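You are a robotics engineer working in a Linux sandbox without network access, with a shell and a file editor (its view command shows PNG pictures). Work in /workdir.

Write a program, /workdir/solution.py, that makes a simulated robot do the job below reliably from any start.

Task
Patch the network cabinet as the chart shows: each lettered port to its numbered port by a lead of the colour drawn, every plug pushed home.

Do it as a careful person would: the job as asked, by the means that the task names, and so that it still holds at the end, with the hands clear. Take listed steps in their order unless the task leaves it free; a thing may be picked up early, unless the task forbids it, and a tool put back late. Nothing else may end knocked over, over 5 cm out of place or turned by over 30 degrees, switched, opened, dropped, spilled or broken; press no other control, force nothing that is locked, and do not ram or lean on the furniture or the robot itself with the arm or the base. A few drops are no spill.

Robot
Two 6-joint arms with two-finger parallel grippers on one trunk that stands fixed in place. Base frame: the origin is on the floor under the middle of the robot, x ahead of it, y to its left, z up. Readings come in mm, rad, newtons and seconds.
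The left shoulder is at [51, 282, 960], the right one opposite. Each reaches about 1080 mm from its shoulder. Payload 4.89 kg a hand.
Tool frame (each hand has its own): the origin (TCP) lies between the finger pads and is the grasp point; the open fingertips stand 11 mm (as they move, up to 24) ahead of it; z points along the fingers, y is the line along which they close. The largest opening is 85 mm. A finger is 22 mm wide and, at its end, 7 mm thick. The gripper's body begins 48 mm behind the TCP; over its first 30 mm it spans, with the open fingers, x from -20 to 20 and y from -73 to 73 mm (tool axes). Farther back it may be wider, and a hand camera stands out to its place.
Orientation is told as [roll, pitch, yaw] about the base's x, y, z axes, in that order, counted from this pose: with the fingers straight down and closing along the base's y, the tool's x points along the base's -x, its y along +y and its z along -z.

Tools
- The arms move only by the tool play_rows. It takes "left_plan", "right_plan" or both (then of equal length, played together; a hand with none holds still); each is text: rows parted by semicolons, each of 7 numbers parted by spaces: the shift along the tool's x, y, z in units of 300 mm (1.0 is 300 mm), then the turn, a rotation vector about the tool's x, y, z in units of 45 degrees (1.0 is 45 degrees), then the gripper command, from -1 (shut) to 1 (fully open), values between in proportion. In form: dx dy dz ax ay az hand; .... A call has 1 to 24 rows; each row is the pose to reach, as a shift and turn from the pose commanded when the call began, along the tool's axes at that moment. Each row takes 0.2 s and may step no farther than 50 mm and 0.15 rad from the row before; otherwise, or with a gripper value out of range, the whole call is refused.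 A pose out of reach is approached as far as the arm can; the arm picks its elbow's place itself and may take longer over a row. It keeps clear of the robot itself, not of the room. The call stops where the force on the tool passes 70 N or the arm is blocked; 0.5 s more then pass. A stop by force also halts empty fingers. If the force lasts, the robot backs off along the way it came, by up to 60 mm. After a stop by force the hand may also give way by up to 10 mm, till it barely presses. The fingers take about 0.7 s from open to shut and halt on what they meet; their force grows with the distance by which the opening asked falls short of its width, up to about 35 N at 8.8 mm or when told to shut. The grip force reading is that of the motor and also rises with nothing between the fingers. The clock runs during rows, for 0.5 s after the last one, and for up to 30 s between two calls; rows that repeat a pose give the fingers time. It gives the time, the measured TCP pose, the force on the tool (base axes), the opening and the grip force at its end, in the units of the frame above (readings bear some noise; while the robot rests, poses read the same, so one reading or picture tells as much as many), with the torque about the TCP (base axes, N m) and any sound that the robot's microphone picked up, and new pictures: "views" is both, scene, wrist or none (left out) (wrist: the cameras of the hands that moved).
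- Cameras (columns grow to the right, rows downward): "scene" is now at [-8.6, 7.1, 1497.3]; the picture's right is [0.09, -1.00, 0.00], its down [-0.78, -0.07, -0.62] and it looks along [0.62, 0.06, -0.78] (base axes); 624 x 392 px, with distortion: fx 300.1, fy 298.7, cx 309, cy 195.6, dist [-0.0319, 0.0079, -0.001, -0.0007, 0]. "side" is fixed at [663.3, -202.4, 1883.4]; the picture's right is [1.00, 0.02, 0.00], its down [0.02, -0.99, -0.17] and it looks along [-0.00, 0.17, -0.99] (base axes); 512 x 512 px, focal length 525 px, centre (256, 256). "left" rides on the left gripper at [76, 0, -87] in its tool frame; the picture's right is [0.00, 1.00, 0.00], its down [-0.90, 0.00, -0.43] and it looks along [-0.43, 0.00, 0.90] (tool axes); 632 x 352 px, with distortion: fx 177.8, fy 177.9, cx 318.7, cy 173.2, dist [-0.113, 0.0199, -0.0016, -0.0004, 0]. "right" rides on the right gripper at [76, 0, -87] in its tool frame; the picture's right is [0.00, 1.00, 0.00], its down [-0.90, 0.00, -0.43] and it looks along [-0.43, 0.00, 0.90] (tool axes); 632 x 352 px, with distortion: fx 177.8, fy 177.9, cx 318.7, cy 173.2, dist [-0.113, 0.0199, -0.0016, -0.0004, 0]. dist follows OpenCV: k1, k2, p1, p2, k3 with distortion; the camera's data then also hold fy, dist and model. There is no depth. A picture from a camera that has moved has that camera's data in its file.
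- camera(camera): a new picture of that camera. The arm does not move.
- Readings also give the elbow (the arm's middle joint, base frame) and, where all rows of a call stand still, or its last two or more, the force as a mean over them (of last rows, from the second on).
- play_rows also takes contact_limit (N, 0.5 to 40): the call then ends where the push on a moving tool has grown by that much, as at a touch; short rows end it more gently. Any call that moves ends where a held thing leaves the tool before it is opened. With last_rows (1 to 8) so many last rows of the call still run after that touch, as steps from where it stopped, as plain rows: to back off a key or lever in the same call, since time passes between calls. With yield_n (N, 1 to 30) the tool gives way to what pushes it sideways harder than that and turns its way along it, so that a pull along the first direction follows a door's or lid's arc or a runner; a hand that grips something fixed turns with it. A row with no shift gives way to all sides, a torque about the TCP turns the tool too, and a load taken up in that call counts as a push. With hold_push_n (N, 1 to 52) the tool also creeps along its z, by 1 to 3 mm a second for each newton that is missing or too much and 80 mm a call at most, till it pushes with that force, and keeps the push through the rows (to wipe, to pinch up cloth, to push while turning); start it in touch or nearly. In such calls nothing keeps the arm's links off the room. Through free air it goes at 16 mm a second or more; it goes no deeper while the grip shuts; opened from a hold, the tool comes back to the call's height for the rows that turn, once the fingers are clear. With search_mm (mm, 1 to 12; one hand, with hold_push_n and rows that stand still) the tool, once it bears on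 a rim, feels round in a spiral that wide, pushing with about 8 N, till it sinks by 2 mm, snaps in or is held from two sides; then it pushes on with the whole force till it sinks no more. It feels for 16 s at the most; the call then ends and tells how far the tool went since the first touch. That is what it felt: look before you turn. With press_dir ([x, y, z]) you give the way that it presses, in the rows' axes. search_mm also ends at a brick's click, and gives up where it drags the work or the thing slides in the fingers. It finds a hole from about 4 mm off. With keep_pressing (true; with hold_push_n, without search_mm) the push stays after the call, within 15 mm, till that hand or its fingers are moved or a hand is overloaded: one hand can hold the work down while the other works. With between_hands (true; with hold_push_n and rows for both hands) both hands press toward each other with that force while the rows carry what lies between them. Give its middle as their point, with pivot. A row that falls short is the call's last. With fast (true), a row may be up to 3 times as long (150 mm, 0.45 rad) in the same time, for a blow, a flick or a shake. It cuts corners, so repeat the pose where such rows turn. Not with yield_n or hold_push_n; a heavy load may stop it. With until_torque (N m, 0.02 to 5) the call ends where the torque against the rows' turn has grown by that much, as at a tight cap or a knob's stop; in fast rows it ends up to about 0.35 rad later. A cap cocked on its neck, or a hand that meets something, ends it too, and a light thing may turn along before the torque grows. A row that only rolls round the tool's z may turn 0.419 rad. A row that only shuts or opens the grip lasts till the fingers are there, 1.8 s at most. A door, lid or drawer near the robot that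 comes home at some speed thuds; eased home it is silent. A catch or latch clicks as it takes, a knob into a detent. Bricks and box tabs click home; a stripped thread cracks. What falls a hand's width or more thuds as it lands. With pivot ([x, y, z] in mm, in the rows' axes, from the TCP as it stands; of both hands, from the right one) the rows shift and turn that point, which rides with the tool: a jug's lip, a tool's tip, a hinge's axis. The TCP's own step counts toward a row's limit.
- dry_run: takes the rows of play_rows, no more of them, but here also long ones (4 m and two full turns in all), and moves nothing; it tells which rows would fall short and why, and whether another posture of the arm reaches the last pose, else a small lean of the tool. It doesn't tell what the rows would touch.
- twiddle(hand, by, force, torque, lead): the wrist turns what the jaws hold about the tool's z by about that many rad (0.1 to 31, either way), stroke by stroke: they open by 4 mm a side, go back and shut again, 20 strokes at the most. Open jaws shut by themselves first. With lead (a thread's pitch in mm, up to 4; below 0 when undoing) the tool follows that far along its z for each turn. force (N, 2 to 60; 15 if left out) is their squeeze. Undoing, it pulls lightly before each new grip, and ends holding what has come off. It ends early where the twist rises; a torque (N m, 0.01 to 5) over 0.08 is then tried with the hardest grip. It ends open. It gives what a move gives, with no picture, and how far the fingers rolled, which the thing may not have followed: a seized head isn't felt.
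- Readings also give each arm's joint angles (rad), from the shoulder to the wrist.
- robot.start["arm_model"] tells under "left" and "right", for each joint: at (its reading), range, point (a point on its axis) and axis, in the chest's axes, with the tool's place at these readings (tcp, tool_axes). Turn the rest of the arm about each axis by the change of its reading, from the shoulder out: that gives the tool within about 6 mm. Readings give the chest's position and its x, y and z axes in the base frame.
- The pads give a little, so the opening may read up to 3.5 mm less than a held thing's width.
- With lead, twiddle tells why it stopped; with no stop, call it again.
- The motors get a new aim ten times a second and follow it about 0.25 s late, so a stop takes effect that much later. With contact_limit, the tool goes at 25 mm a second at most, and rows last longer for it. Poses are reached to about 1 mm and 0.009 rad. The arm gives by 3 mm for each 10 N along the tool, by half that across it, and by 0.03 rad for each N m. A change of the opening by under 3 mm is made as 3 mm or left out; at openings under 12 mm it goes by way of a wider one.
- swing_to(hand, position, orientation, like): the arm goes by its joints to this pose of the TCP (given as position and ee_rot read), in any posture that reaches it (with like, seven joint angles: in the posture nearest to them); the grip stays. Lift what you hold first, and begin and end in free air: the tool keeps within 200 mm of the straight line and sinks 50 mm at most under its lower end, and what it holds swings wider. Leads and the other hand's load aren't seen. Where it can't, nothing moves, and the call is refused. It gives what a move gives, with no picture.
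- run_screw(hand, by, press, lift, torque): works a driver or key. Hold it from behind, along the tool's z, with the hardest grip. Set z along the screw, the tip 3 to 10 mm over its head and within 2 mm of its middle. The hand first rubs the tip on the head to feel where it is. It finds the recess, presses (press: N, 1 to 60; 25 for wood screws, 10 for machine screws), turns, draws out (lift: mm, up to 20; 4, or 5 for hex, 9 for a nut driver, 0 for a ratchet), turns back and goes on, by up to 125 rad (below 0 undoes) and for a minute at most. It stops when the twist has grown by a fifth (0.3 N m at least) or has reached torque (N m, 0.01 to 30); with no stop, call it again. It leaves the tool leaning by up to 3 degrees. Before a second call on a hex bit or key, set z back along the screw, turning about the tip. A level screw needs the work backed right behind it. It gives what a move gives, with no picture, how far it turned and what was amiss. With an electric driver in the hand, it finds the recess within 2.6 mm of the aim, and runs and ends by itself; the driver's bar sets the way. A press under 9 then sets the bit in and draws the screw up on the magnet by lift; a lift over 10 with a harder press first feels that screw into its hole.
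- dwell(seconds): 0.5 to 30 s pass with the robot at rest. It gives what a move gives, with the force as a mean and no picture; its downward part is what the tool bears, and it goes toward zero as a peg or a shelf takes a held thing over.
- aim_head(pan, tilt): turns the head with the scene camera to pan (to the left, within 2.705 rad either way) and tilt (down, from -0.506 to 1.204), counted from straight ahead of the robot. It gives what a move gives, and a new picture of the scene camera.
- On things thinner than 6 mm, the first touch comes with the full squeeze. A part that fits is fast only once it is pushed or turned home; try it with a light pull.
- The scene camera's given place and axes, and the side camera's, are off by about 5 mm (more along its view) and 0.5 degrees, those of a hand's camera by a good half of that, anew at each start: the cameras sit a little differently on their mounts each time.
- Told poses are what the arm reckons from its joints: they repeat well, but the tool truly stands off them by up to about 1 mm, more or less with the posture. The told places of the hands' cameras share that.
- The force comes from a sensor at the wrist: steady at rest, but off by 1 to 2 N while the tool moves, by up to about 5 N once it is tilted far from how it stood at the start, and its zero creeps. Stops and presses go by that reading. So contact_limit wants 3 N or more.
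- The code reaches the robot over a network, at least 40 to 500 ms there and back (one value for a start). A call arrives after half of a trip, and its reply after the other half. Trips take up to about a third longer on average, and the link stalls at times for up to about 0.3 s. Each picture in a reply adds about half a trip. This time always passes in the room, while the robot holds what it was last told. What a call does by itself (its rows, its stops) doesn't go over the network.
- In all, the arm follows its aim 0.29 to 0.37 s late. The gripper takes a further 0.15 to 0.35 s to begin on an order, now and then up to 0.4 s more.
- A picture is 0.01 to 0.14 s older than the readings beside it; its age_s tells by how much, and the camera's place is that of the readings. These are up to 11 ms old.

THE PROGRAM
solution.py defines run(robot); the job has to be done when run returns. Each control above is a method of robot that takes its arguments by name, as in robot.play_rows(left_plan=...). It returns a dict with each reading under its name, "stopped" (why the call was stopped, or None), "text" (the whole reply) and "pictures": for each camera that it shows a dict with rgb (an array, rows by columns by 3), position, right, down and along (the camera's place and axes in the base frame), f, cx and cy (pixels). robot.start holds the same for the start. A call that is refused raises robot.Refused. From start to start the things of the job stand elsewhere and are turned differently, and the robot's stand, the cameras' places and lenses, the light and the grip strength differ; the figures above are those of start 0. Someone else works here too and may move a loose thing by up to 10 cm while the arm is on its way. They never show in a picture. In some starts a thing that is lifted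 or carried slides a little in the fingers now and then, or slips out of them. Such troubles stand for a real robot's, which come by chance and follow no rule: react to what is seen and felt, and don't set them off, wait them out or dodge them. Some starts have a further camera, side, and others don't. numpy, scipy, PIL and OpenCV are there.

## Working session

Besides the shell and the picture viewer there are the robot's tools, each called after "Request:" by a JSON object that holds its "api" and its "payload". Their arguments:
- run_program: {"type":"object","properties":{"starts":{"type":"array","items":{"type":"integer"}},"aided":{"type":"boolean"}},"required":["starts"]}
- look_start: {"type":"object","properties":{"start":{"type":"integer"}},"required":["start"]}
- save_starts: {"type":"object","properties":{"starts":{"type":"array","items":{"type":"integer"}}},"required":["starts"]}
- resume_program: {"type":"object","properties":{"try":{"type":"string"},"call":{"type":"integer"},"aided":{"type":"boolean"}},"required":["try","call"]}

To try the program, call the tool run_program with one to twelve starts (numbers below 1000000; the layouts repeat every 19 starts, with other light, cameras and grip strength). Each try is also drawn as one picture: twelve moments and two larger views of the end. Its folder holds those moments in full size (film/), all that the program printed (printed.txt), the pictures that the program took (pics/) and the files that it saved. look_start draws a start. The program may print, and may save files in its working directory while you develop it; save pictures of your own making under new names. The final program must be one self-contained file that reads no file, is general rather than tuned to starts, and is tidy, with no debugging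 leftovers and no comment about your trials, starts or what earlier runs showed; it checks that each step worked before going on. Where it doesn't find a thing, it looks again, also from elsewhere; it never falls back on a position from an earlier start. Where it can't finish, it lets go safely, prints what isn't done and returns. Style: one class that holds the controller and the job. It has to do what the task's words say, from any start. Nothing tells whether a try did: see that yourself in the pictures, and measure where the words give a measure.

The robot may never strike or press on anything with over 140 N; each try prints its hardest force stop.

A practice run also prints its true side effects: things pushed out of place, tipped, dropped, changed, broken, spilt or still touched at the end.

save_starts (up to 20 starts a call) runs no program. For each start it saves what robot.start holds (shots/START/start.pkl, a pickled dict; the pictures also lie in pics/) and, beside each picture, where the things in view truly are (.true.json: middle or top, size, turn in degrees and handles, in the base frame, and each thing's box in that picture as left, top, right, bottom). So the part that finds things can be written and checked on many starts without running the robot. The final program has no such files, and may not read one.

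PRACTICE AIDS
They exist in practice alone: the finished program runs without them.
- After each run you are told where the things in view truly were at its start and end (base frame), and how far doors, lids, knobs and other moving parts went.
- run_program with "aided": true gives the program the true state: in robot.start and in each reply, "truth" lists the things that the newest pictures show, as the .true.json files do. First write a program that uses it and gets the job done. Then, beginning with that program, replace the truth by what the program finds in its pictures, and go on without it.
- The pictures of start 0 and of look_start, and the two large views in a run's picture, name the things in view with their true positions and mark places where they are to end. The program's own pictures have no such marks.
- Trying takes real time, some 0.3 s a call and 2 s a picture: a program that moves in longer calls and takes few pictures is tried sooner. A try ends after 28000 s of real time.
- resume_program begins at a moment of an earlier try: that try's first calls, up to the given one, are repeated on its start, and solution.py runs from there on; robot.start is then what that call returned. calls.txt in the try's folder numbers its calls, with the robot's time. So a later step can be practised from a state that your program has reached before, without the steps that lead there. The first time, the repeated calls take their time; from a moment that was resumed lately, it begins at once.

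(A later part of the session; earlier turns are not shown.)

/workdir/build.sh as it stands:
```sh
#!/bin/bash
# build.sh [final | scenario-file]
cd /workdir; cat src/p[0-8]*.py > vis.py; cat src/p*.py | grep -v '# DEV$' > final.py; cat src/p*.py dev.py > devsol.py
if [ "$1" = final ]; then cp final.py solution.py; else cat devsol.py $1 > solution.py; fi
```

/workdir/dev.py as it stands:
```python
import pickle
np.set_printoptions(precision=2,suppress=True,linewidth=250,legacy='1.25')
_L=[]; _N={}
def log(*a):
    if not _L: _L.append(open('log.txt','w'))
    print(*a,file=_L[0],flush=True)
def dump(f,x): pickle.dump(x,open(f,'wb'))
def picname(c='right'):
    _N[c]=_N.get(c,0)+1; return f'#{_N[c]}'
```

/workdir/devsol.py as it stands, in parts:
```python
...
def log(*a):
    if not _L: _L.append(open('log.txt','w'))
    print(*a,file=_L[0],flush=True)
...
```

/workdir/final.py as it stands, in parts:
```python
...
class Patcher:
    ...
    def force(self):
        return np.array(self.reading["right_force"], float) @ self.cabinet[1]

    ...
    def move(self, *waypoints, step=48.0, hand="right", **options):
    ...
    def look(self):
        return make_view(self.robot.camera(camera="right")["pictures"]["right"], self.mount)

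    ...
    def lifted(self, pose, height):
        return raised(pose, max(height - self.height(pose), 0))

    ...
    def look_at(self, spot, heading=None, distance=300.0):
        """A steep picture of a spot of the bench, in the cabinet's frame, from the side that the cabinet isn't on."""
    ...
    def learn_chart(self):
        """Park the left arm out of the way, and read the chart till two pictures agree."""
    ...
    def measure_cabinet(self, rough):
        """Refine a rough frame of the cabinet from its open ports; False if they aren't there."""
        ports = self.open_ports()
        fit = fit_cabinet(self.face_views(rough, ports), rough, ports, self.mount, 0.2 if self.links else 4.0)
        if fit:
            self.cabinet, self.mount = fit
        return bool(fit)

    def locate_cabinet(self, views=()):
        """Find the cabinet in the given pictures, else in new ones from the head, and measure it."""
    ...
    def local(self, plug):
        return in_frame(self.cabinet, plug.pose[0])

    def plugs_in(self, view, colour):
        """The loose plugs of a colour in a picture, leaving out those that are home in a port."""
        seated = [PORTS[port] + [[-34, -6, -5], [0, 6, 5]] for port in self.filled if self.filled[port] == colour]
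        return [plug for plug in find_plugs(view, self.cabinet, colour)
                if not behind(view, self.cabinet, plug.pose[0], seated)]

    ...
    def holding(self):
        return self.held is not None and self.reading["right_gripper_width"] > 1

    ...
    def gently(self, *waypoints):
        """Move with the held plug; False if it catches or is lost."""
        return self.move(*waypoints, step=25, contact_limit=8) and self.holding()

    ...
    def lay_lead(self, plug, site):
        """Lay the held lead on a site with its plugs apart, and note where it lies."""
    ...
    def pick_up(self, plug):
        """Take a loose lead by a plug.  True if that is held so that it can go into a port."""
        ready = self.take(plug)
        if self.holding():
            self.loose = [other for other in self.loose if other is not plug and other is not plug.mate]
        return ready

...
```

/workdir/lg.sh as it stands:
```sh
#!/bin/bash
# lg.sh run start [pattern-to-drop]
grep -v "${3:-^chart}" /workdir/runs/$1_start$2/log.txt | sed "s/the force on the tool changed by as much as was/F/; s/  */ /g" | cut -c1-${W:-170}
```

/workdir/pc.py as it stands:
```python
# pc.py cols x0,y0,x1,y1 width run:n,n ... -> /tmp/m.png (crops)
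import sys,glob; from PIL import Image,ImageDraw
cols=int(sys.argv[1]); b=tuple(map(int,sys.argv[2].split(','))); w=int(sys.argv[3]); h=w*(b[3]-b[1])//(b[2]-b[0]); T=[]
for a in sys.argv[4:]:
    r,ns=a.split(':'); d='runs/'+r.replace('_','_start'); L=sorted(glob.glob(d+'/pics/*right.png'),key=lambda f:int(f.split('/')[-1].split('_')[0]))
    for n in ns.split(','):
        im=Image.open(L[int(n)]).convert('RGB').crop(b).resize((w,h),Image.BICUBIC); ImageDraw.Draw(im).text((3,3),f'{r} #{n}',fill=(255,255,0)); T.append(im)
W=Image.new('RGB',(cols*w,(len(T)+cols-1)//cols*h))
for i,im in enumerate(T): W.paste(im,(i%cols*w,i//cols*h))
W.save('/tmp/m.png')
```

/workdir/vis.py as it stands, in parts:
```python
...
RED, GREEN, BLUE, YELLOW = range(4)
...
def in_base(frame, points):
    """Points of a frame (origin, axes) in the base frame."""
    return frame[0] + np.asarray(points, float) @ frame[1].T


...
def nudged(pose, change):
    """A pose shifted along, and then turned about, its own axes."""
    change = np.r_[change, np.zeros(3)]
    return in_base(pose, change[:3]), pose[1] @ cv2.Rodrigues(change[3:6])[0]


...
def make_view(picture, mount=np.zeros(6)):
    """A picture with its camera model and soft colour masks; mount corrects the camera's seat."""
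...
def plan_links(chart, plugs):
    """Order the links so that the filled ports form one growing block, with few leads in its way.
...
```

Request:
{"api": "run_program", "payload": {"starts": [75,66,65,72]}}

```text
start 75: the program ran to its end; ended at 98 s after 54 calls; force stops 0; side effects: none; picture: runs/014_start75/film.png
truly, at the start (base frame, mm): blue patch lead middle [426.0, -123.0, 745.0]; blue plug middle [507.0, -146.0, 748.0], turned -118.0 degrees; blue plug middle [528.0, -107.0, 748.0], turned -118.0 degrees; yellow patch lead middle [865.0, -70.0, 745.0]; yellow plug middle [768.0, -97.0, 748.0], turned 93.0 degrees; yellow plug middle [766.0, -53.0, 748.0], turned 93.0 degrees; blue patch lead middle [304.0, -76.0, 745.0]; blue plug middle [402.0, -103.0, 748.0], turned -93.0 degrees; blue plug middle [404.0, -59.0, 748.0], turned -93.0 degrees; green patch lead middle [950.0, -97.0, 746.0]; green plug middle [851.0, -119.0, 748.0], turned 90.0 degrees; green plug middle [852.0, -75.0, 748.0], turned 90.0 degrees; red patch lead middle [330.0, 1.0, 745.0]; red plug middle [429.0, -12.0, 748.0], turned -85.0 degrees; red plug middle [426.0, 31.0, 748.0], turned -85.0 degrees; yellow patch lead middle [950.0, -13.0, 745.0]
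truly, at the end (base frame, mm): blue patch lead middle [426.0, -123.0, 745.0]; blue plug middle [507.0, -146.0, 748.0], turned -118.0 degrees; blue plug middle [528.0, -107.0, 748.0], turned -118.0 degrees; yellow patch lead middle [765.0, -80.0, 745.0]; yellow plug middle [653.0, -97.0, 748.0], turned 88.0 degrees; yellow plug middle [691.0, -8.0, 748.0], turned 65.0 degrees; blue patch lead middle [304.0, -76.0, 745.0]; blue plug middle [402.0, -103.0, 748.0], turned -93.0 degrees; blue plug middle [404.0, -59.0, 748.0], turned -93.0 degrees; green patch lead middle [905.0, -86.0, 745.0]; green plug middle [822.0, -133.0, 748.0], turned 103.0 degrees; green plug middle [799.0, -95.0, 748.0], turned 105.0 degrees; red patch lead middle [330.0, 1.0, 745.0]; red plug middle [429.0, -12.0, 748.0], turned -85.0 degrees; red plug middle [426.0, 31.0, 748.0], turned -85.0 degrees; yellow patch lead middle [950.0, -13.0, 745.0]

start 66: the program ran to its end; ended at 114 s after 57 calls; force stops 0; side effects: none; picture: runs/014_start66/film.png
truly, at the start (base frame, mm): blue patch lead middle [468.0, -98.0, 745.0]; blue plug middle [560.0, -80.0, 748.0], turned -78.0 degrees; blue plug middle [551.0, -37.0, 748.0], turned -78.0 degrees; yellow patch lead middle [953.0, 3.0, 746.0]; yellow plug middle [866.0, -61.0, 748.0], turned 116.0 degrees; yellow plug middle [861.0, -13.0, 748.0], turned 119.0 degrees; blue patch lead middle [385.0, -41.0, 745.0]; blue plug middle [485.0, -53.0, 748.0], turned -84.0 degrees; blue plug middle [481.0, -9.0, 748.0], turned -84.0 degrees; green patch lead middle [980.0, 70.0, 745.0]; green plug middle [895.0, 27.0, 748.0], turned 98.0 degrees; green plug middle [874.0, 64.0, 748.0], turned 105.0 degrees; red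 patch lead middle [308.0, 16.0, 745.0]; red plug middle [408.0, 30.0, 748.0], turned -69.0 degrees; red plug middle [392.0, 72.0, 748.0], turned -69.0 degrees; yellow patch lead middle [965.0, 131.0, 745.0]
truly, at the end (base frame, mm): blue patch lead middle [468.0, -98.0, 745.0]; blue plug middle [560.0, -80.0, 748.0], turned -78.0 degrees; blue plug middle [551.0, -37.0, 748.0], turned -78.0 degrees; yellow patch lead middle [860.0, -41.0, 748.0]; yellow plug middle [822.0, -136.0, 732.0], turned 139.0 degrees; yellow plug middle [757.0, -75.0, 748.0], turned 119.0 degrees; blue patch lead middle [385.0, -41.0, 745.0]; blue plug middle [485.0, -53.0, 748.0], turned -84.0 degrees; blue plug middle [481.0, -9.0, 748.0], turned -84.0 degrees; green patch lead middle [945.0, 31.0, 745.0]; green plug middle [840.0, 4.0, 748.0], turned 91.0 degrees; green plug middle [852.0, 70.0, 748.0], turned 86.0 degrees; red patch lead middle [308.0, 16.0, 745.0]; red plug middle [408.0, 30.0, 748.0], turned -69.0 degrees; red plug middle [392.0, 72.0, 748.0], turned -69.0 degrees; yellow patch lead middle [965.0, 131.0, 745.0]

start 65: the program ran to its end; ended at 80 s after 53 calls; force stops 0; side effects: none; picture: runs/014_start65/film.png
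truly, at the start (base frame, mm): blue patch lead middle [388.0, -153.0, 745.0]; blue plug middle [484.0, -122.0, 748.0], turned -59.0 degrees; blue plug middle [462.0, -84.0, 748.0], turned -59.0 degrees; yellow patch lead middle [993.0, -138.0, 744.0]; yellow plug middle [898.0, -104.0, 748.0], turned 58.0 degrees; yellow plug middle [922.0, -67.0, 748.0], turned 58.0 degrees; blue patch lead middle [288.0, -63.0, 745.0]; blue plug middle [390.0, -57.0, 748.0], turned -75.0 degrees; blue plug middle [376.0, -16.0, 748.0], turned -75.0 degrees; green patch lead middle [812.0, -61.0, 745.0]; green plug middle [724.0, -111.0, 748.0], turned 107.0 degrees; green plug middle [711.0, -69.0, 748.0], turned 107.0 degrees; red patch lead middle [423.0, -37.0, 745.0]; red plug middle [522.0, -18.0, 748.0], turned -66.0 degrees; red plug middle [504.0, 23.0, 748.0], turned -66.0 degrees; yellow patch lead middle [914.0, 8.0, 745.0]
truly, at the end (base frame, mm): blue patch lead middle [388.0, -153.0, 745.0]; blue plug middle [484.0, -122.0, 748.0], turned -59.0 degrees; blue plug middle [462.0, -84.0, 748.0], turned -59.0 degrees; yellow patch lead middle [993.0, -138.0, 744.0]; yellow plug middle [898.0, -104.0, 748.0], turned 58.0 degrees; yellow plug middle [922.0, -67.0, 748.0], turned 58.0 degrees; blue patch lead middle [366.0, -45.0, 745.0]; blue plug middle [463.0, 1.0, 748.0], turned -55.0 degrees; blue plug middle [423.0, 33.0, 748.0], turned -54.0 degrees; green patch lead middle [812.0, -61.0, 745.0]; green plug middle [724.0, -111.0, 748.0], turned 107.0 degrees; green plug middle [711.0, -69.0, 748.0], turned 107.0 degrees; red patch lead middle [507.0, 0.0, 745.0]; red plug middle [604.0, -22.0, 748.0], turned -85.0 degrees; red plug middle [604.0, 42.0, 748.0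], turned -79.0 degrees; yellow patch lead middle [914.0, 8.0, 745.0]

start 72: the program ran to its end; ended at 135 s after 77 calls; force stops 0; side effects: none; picture: runs/014_start72/film.png
truly, at the start (base frame, mm): blue patch lead middle [451.0, -152.0, 745.0]; blue plug middle [552.0, -160.0, 748.0], turned -82.0 degrees; blue plug middle [545.0, -117.0, 748.0], turned -82.0 degrees; yellow patch lead middle [970.0, -168.0, 745.0]; yellow plug middle [869.0, -170.0, 748.0], turned 79.0 degrees; yellow plug middle [878.0, -127.0, 748.0], turned 79.0 degrees; blue patch lead middle [313.0, -113.0, 745.0]; blue plug middle [414.0, -119.0, 748.0], turned -82.0 degrees; blue plug middle [407.0, -75.0, 748.0], turned -80.0 degrees; green patch lead middle [799.0, -10.0, 745.0]; green plug middle [738.0, -91.0, 748.0], turned 131.0 degrees; green plug middle [709.0, -58.0, 748.0], turned 131.0 degrees; red patch lead middle [327.0, -39.0, 745.0]; red plug middle [429.0, -31.0, 748.0], turned -72.0 degrees; red plug middle [414.0, 11.0, 748.0], turned -73.0 degrees; yellow patch lead middle [982.0, 33.0, 745.0]
truly, at the end (base frame, mm): blue patch lead middle [451.0, -152.0, 745.0]; blue plug middle [552.0, -160.0, 748.0], turned -82.0 degrees; blue plug middle [545.0, -117.0, 748.0], turned -82.0 degrees; yellow patch lead middle [970.0, -168.0, 745.0]; yellow plug middle [869.0, -170.0, 748.0], turned 79.0 degrees; yellow plug middle [878.0, -127.0, 748.0], turned 79.0 degrees; blue patch lead middle [313.0, -113.0, 745.0]; blue plug middle [414.0, -119.0, 748.0], turned -82.0 degrees; blue plug middle [407.0, -75.0, 748.0], turned -80.0 degrees; green patch lead middle [774.0, -111.0, 746.0]; green plug middle [702.0, -170.0, 748.0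], turned 116.0 degrees; green plug middle [700.0, -176.0, 761.0], turned 137.0 degrees; red patch lead middle [327.0, -39.0, 745.0]; red plug middle [429.0, -31.0, 748.0], turned -72.0 degrees; red plug middle [414.0, 11.0, 748.0], turned -73.0 degrees; yellow patch lead middle [982.0, 33.0, 745.0]
```

```bash
cd /workdir && A=""; for s in 75 66 65 72; do ./lg.sh 014 $s | sed -n '/LOWER/,$p' | grep -v 'pic\|fit' | tr '\n' '|' | cut -c1-600; echo; n=$(./lg.sh 014 $s | sed -n '/LOWER/,$p' | grep -o '#[0-9]*' | head -1 | tr -d '#'); A="$A 014_$s:$n,$((n+4)),$((n+7))"; done; python3 pc.py 3 110,0,530,240 520 $A; grep -B3 -A1 "left the tool" runs/009_start31/log.txt | cut -c1-200
```

```text
LOWER 3 -117 -147| grip 13.9 along -4 skew 0.0 [-4. 0. 21.1] 0.15 True short -0.1 crowd 0.0| F [-0.3 -0.2 -0.8]| F [ 0.3 0.3 -1.4]| F [ 0.4 0.2 -0.9]| F [ 0.4 -0.5 -0.7]| F [-0.4 0.2 -1. ]| F [-0.2 -0.4 -0.6]| F [ 0. 0. -1.]| F [-0.3 -0. -1. ]| track 13 of 16 plugs 0 [0.42 0.02]|

LOWER 3 -117 -175| grip 14.0 along -4 skew 0.0 [-4.2 0. 19.5] 0.03 True short -0.1 crowd 0.0| F [-0.4 -0.2 -0.7]| F [-0.3 -0.3 -1. ]| F [-0.5 -0.3 -0.2]| F [-0.6 -0.8 -1.2]| F [ 0.2 0.4 -1. ]| F [-0.2 -0.4 -0.9]| F [-0.6 -0.1 -0.6]| F [ 0.2 0.4 -1.4]| track 14 of 16 plugs 0 [0.05 0.57]|

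LOWER 0 -43 113| grip 13.9 along -4 skew 0.0 [-3.8 0. 24.6] 0.33 True short 0.1 crowd 0.0| F [0. 0.4 0. ]| F [ 0.2 0.3 -0.1]| F [ 0.1 0.4 -0.3]| F [ 0.6 0.1 -0.3]| F [-7.2 4.2 3.9]| !! stop F at [-26. 45. 43.] off [-8. -3. 3.] 67.5| F [ 0.2 -0.8 -0.3]| !! stop F at [-22. 33. 44.] off [-2. -1. 1.] 69.1| F [-0.9 -0.9 3. ]| F [-12.5 8. 7. ]| !! stop F at [-22. 20. 44.] off [-1. -2. 16.] 71.6| track 14 of 16 plugs 0 [0.25 0.49]|

LOWER 1 -55 -91| grip 13.9 along -4 skew 0.0 [-4.2 0. 18.6] -0.0 True short -0.3 crowd 0.0| F [ 9.5 -5.4 -3.9]| F [ 8.7 -4.3 -3.5]| F [10. -3.4 -4. ]| F [10.9 -2.7 -2.9]| F [11.9 -1.9 -2.6]| F [ 0.7 -0.4 -0.8]| F [ 1.2 -0.3 -0.8]| F [ 1. -0.3 -1.3]| !! stop F at [-171. -93. 36.] off [ 0. -1. 8.] 109.2| track 0 of 16 plugs 0 [0. 0.]|cabinet (array([-26.48, 30.72, -0.16]), -0.203, array([-1.15, -0.49, -0.22]))|

  pic #67 [ -60. -171.   86.]
  fit [ -45.8  -176.99    7.15] [ 0.03 -0.02 -0.42] 0.3 crowd [0.   0.01 0.01 0.   0.   0.  ]
  !! stop stopped in row 5 (right hand): the force on the tool changed by as muc at [ -53.12 -173.68   35.69] off [-0.91 -0.41  9.62]
  !! stop stopped in row 1 (right hand): the held thing left the tool; the comma at [ -53.57 -173.27   36.39] off [-0.6 -0.1  0.7]
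  grip 0.0 along -4.0 [-3.96 -0.18 31.34] 0.15 True [-0.57 -1.07  1.  ]
```

View /tmp/m.png

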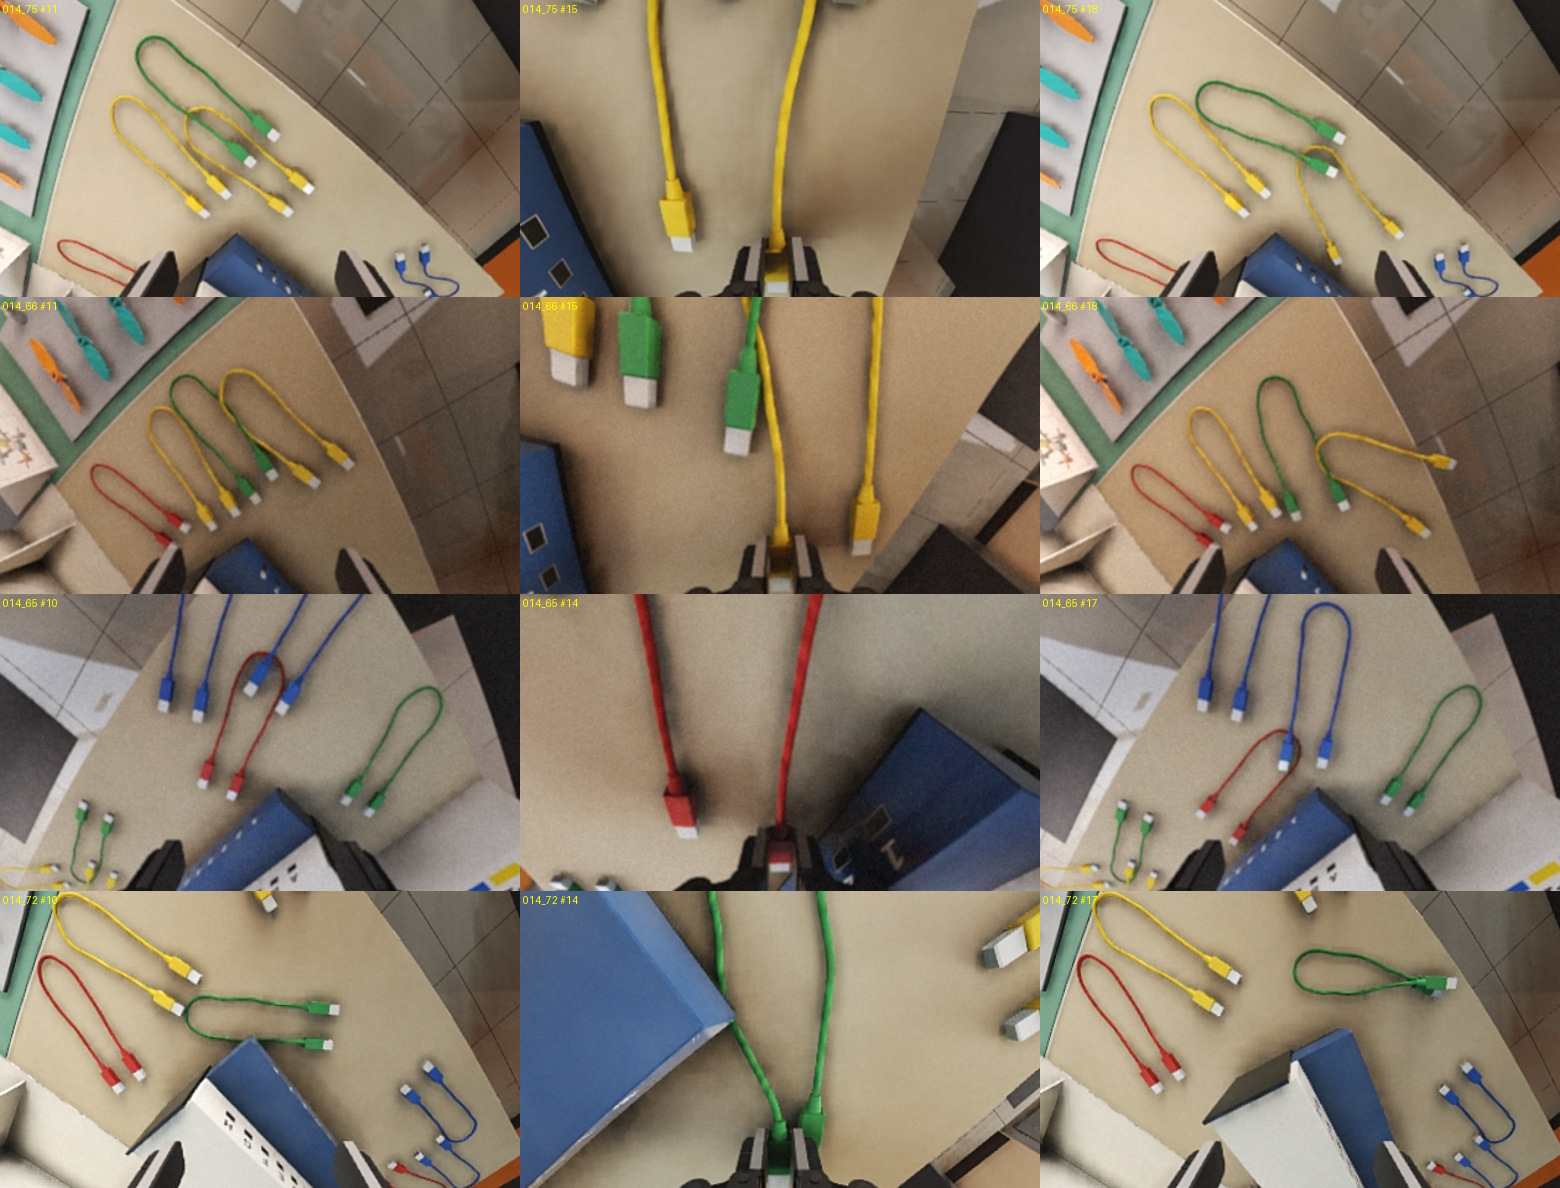

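```bash
cd /workdir; cat > scen_pin.py <<'E'

def run(robot):
    j = Patcher(robot)
    chart = j.learn_chart()
    j.locate_cabinet([make_view(robot.start["pictures"][n]) for n in ("scene", "right", "left")])
    robot.aim_head(pan=0.0, tilt=0.85)
    j.links = plan_links(chart, [])
    mode = int(robot.start["pictures"]["scene"]["rgb"].sum()) % 2
    x, y = ((-86, -123), (-55, -91))[mode]
    p = min(j.plugs_in(j.look_at((-30, -160)), GREEN), key=lambda p: np.hypot(*(j.local(p)[:2] - [x, y])))
    log('LOWER', mode)
    p.mate = None; j.pick_up(p); f0 = j.force()
    axes = j.aim['right'][1]; h = (230, 90)[mode]
    j.gently(j.lifted(j.aim['right'], (160, 50)[mode]), (in_base(j.cabinet, [(-15, -50)[mode], (-170, -150)[mode], h]), axes))
    for k in range(26):
        h += 8
        j.move((in_base(j.cabinet, [-15 - max(130 - h, 0) * .8, -170, h]), axes), step=8, contact_limit=25); log(' F', h, (j.force() - f0).round(0), j.reading.get('heard') or '')
        if k % 4 == 0: j.look()
        if np.linalg.norm(j.force() - f0) > 33 or not j.holding(): break
    j.look()
    j.gently(j.lifted(j.aim['right'], 420))
    p.side = (-1, 1)[mode]; j.lay_lead(p, nudged(j.cabinet, [-65, -20, 0]))
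    j.look_at((-100, -20)); j.measure_cabinet(j.cabinet)
E
./build.sh scen_pin.py
```

```text
(no output)
```

Request:
{"api": "run_program", "payload": {"starts": [72,34,53,15]}}

```text
start 72: the program ran to its end; ended at 164 s after 93 calls; force stops 0; side effects: wnw chart is still touched; picture: runs/015_start72/film.png
truly, at the start (base frame, mm): blue patch lead middle [451.0, -152.0, 745.0]; blue plug middle [552.0, -160.0, 748.0], turned -82.0 degrees; blue plug middle [545.0, -117.0, 748.0], turned -82.0 degrees; yellow patch lead middle [970.0, -168.0, 745.0]; yellow plug middle [869.0, -170.0, 748.0], turned 79.0 degrees; yellow plug middle [878.0, -127.0, 748.0], turned 79.0 degrees; blue patch lead middle [313.0, -113.0, 745.0]; blue plug middle [414.0, -119.0, 748.0], turned -82.0 degrees; blue plug middle [407.0, -75.0, 748.0], turned -80.0 degrees; green patch lead middle [799.0, -10.0, 745.0]; green plug middle [738.0, -91.0, 748.0], turned 131.0 degrees; green plug middle [709.0, -58.0, 748.0], turned 131.0 degrees; red patch lead middle [327.0, -39.0, 745.0]; red plug middle [429.0, -31.0, 748.0], turned -72.0 degrees; red plug middle [414.0, 11.0, 748.0], turned -73.0 degrees; yellow patch lead middle [982.0, 33.0, 745.0]
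truly, at the end (base frame, mm): blue patch lead middle [451.0, -152.0, 745.0]; blue plug middle [552.0, -160.0, 748.0], turned -82.0 degrees; blue plug middle [545.0, -117.0, 748.0], turned -82.0 degrees; yellow patch lead middle [970.0, -168.0, 745.0]; yellow plug middle [869.0, -170.0, 748.0], turned 79.0 degrees; yellow plug middle [878.0, -127.0, 748.0], turned 79.0 degrees; blue patch lead middle [313.0, -113.0, 745.0]; blue plug middle [414.0, -119.0, 748.0], turned -82.0 degrees; blue plug middle [407.0, -75.0, 748.0], turned -80.0 degrees; green patch lead middle [692.0, -123.0, 747.0]; green plug middle [611.0, -57.0, 753.0], turned -10.0 degrees; green plug middle [685.0, -73.0, 751.0], turned 108.0 degrees; red patch lead middle [327.0, -39.0, 745.0]; red plug middle [429.0, -31.0, 748.0], turned -72.0 degrees; red plug middle [414.0, 11.0, 748.0], turned -73.0 degrees; yellow patch lead middle [982.0, 33.0, 745.0]

start 34: the program ran to its end; ended at 143 s after 77 calls; force stops 0; side effects: none; picture: runs/015_start34/film.png
truly, at the start (base frame, mm): blue patch lead middle [451.0, -152.0, 745.0]; blue plug middle [552.0, -160.0, 748.0], turned -82.0 degrees; blue plug middle [545.0, -117.0, 748.0], turned -82.0 degrees; yellow patch lead middle [970.0, -168.0, 745.0]; yellow plug middle [869.0, -170.0, 748.0], turned 79.0 degrees; yellow plug middle [878.0, -127.0, 748.0], turned 79.0 degrees; blue patch lead middle [313.0, -113.0, 745.0]; blue plug middle [414.0, -119.0, 748.0], turned -82.0 degrees; blue plug middle [407.0, -75.0, 748.0], turned -80.0 degrees; green patch lead middle [799.0, -10.0, 745.0]; green plug middle [738.0, -91.0, 748.0], turned 131.0 degrees; green plug middle [709.0, -58.0, 748.0], turned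 131.0 degrees; red patch lead middle [327.0, -39.0, 745.0]; red plug middle [429.0, -31.0, 748.0], turned -72.0 degrees; red plug middle [414.0, 11.0, 748.0], turned -73.0 degrees; yellow patch lead middle [982.0, 33.0, 745.0]
truly, at the end (base frame, mm): blue patch lead middle [451.0, -152.0, 745.0]; blue plug middle [552.0, -160.0, 748.0], turned -82.0 degrees; blue plug middle [545.0, -117.0, 748.0], turned -82.0 degrees; yellow patch lead middle [970.0, -168.0, 745.0]; yellow plug middle [869.0, -170.0, 748.0], turned 79.0 degrees; yellow plug middle [878.0, -127.0, 748.0], turned 79.0 degrees; blue patch lead middle [313.0, -113.0, 745.0]; blue plug middle [414.0, -119.0, 748.0], turned -82.0 degrees; blue plug middle [407.0, -75.0, 748.0], turned -80.0 degrees; green patch lead middle [690.0, -125.0, 747.0]; green plug middle [613.0, -56.0, 753.0], turned -7.0 degrees; green plug middle [682.0, -73.0, 751.0], turned 106.0 degrees; red patch lead middle [327.0, -39.0, 745.0]; red plug middle [429.0, -31.0, 748.0], turned -72.0 degrees; red plug middle [414.0, 11.0, 748.0], turned -73.0 degrees; yellow patch lead middle [982.0, 33.0, 745.0]

start 53: the program ran to its end; ended at 124 s after 77 calls; force stops 0; side effects: none; picture: runs/015_start53/film.png
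truly, at the start (base frame, mm): blue patch lead middle [451.0, -152.0, 745.0]; blue plug middle [552.0, -160.0, 748.0], turned -82.0 degrees; blue plug middle [545.0, -117.0, 748.0], turned -82.0 degrees; yellow patch lead middle [970.0, -168.0, 745.0]; yellow plug middle [869.0, -170.0, 748.0], turned 79.0 degrees; yellow plug middle [878.0, -127.0, 748.0], turned 79.0 degrees; blue patch lead middle [313.0, -113.0, 745.0]; blue plug middle [414.0, -119.0, 748.0], turned -82.0 degrees; blue plug middle [407.0, -75.0, 748.0], turned -80.0 degrees; green patch lead middle [799.0, -10.0, 745.0]; green plug middle [738.0, -91.0, 748.0], turned 131.0 degrees; green plug middle [709.0, -58.0, 748.0], turned 131.0 degrees; red patch lead middle [327.0, -39.0, 745.0]; red plug middle [429.0, -31.0, 748.0], turned -72.0 degrees; red plug middle [414.0, 11.0, 748.0], turned -73.0 degrees; yellow patch lead middle [982.0, 33.0, 745.0]
truly, at the end (base frame, mm): blue patch lead middle [451.0, -152.0, 745.0]; blue plug middle [552.0, -160.0, 748.0], turned -82.0 degrees; blue plug middle [545.0, -117.0, 748.0], turned -82.0 degrees; yellow patch lead middle [970.0, -168.0, 745.0]; yellow plug middle [869.0, -170.0, 748.0], turned 79.0 degrees; yellow plug middle [878.0, -127.0, 748.0], turned 79.0 degrees; blue patch lead middle [313.0, -113.0, 745.0]; blue plug middle [414.0, -119.0, 748.0], turned -82.0 degrees; blue plug middle [407.0, -75.0, 748.0], turned -80.0 degrees; green patch lead middle [625.0, -142.0, 750.0]; green plug middle [616.0, -35.0, 748.0], turned -9.0 degrees; green plug middle [663.0, -62.0, 753.0], turned -10.0 degrees; red patch lead middle [327.0, -39.0, 745.0]; red plug middle [429.0, -31.0, 748.0], turned -72.0 degrees; red plug middle [414.0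, 11.0, 748.0], turned -73.0 degrees; yellow patch lead middle [982.0, 33.0, 745.0]

start 15: the program ran to its end; ended at 155 s after 93 calls; force stops 0; side effects: none; picture: runs/015_start15/film.png
truly, at the start (base frame, mm): blue patch lead middle [451.0, -152.0, 745.0]; blue plug middle [552.0, -160.0, 748.0], turned -82.0 degrees; blue plug middle [545.0, -117.0, 748.0], turned -82.0 degrees; yellow patch lead middle [970.0, -168.0, 745.0]; yellow plug middle [869.0, -170.0, 748.0], turned 79.0 degrees; yellow plug middle [878.0, -127.0, 748.0], turned 79.0 degrees; blue patch lead middle [313.0, -113.0, 745.0]; blue plug middle [414.0, -119.0, 748.0], turned -82.0 degrees; blue plug middle [407.0, -75.0, 748.0], turned -80.0 degrees; green patch lead middle [799.0, -10.0, 745.0]; green plug middle [738.0, -91.0, 748.0], turned 131.0 degrees; green plug middle [709.0, -58.0, 748.0], turned 131.0 degrees; red patch lead middle [327.0, -39.0, 745.0]; red plug middle [429.0, -31.0, 748.0], turned -72.0 degrees; red plug middle [414.0, 11.0, 748.0], turned -73.0 degrees; yellow patch lead middle [982.0, 33.0, 745.0]
truly, at the end (base frame, mm): blue patch lead middle [451.0, -152.0, 745.0]; blue plug middle [552.0, -160.0, 748.0], turned -82.0 degrees; blue plug middle [545.0, -117.0, 748.0], turned -82.0 degrees; yellow patch lead middle [970.0, -168.0, 745.0]; yellow plug middle [869.0, -170.0, 748.0], turned 79.0 degrees; yellow plug middle [878.0, -127.0, 748.0], turned 79.0 degrees; blue patch lead middle [313.0, -113.0, 745.0]; blue plug middle [414.0, -119.0, 748.0], turned -82.0 degrees; blue plug middle [407.0, -75.0, 748.0], turned -80.0 degrees; green patch lead middle [627.0, -143.0, 749.0]; green plug middle [617.0,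 -35.0, 748.0], turned -8.0 degrees; green plug middle [663.0, -62.0, 753.0], turned -10.0 degrees; red patch lead middle [327.0, -39.0, 745.0]; red plug middle [429.0, -31.0, 748.0], turned -72.0 degrees; red plug middle [414.0, 11.0, 748.0], turned -73.0 degrees; yellow patch lead middle [982.0, 33.0, 745.0]
```

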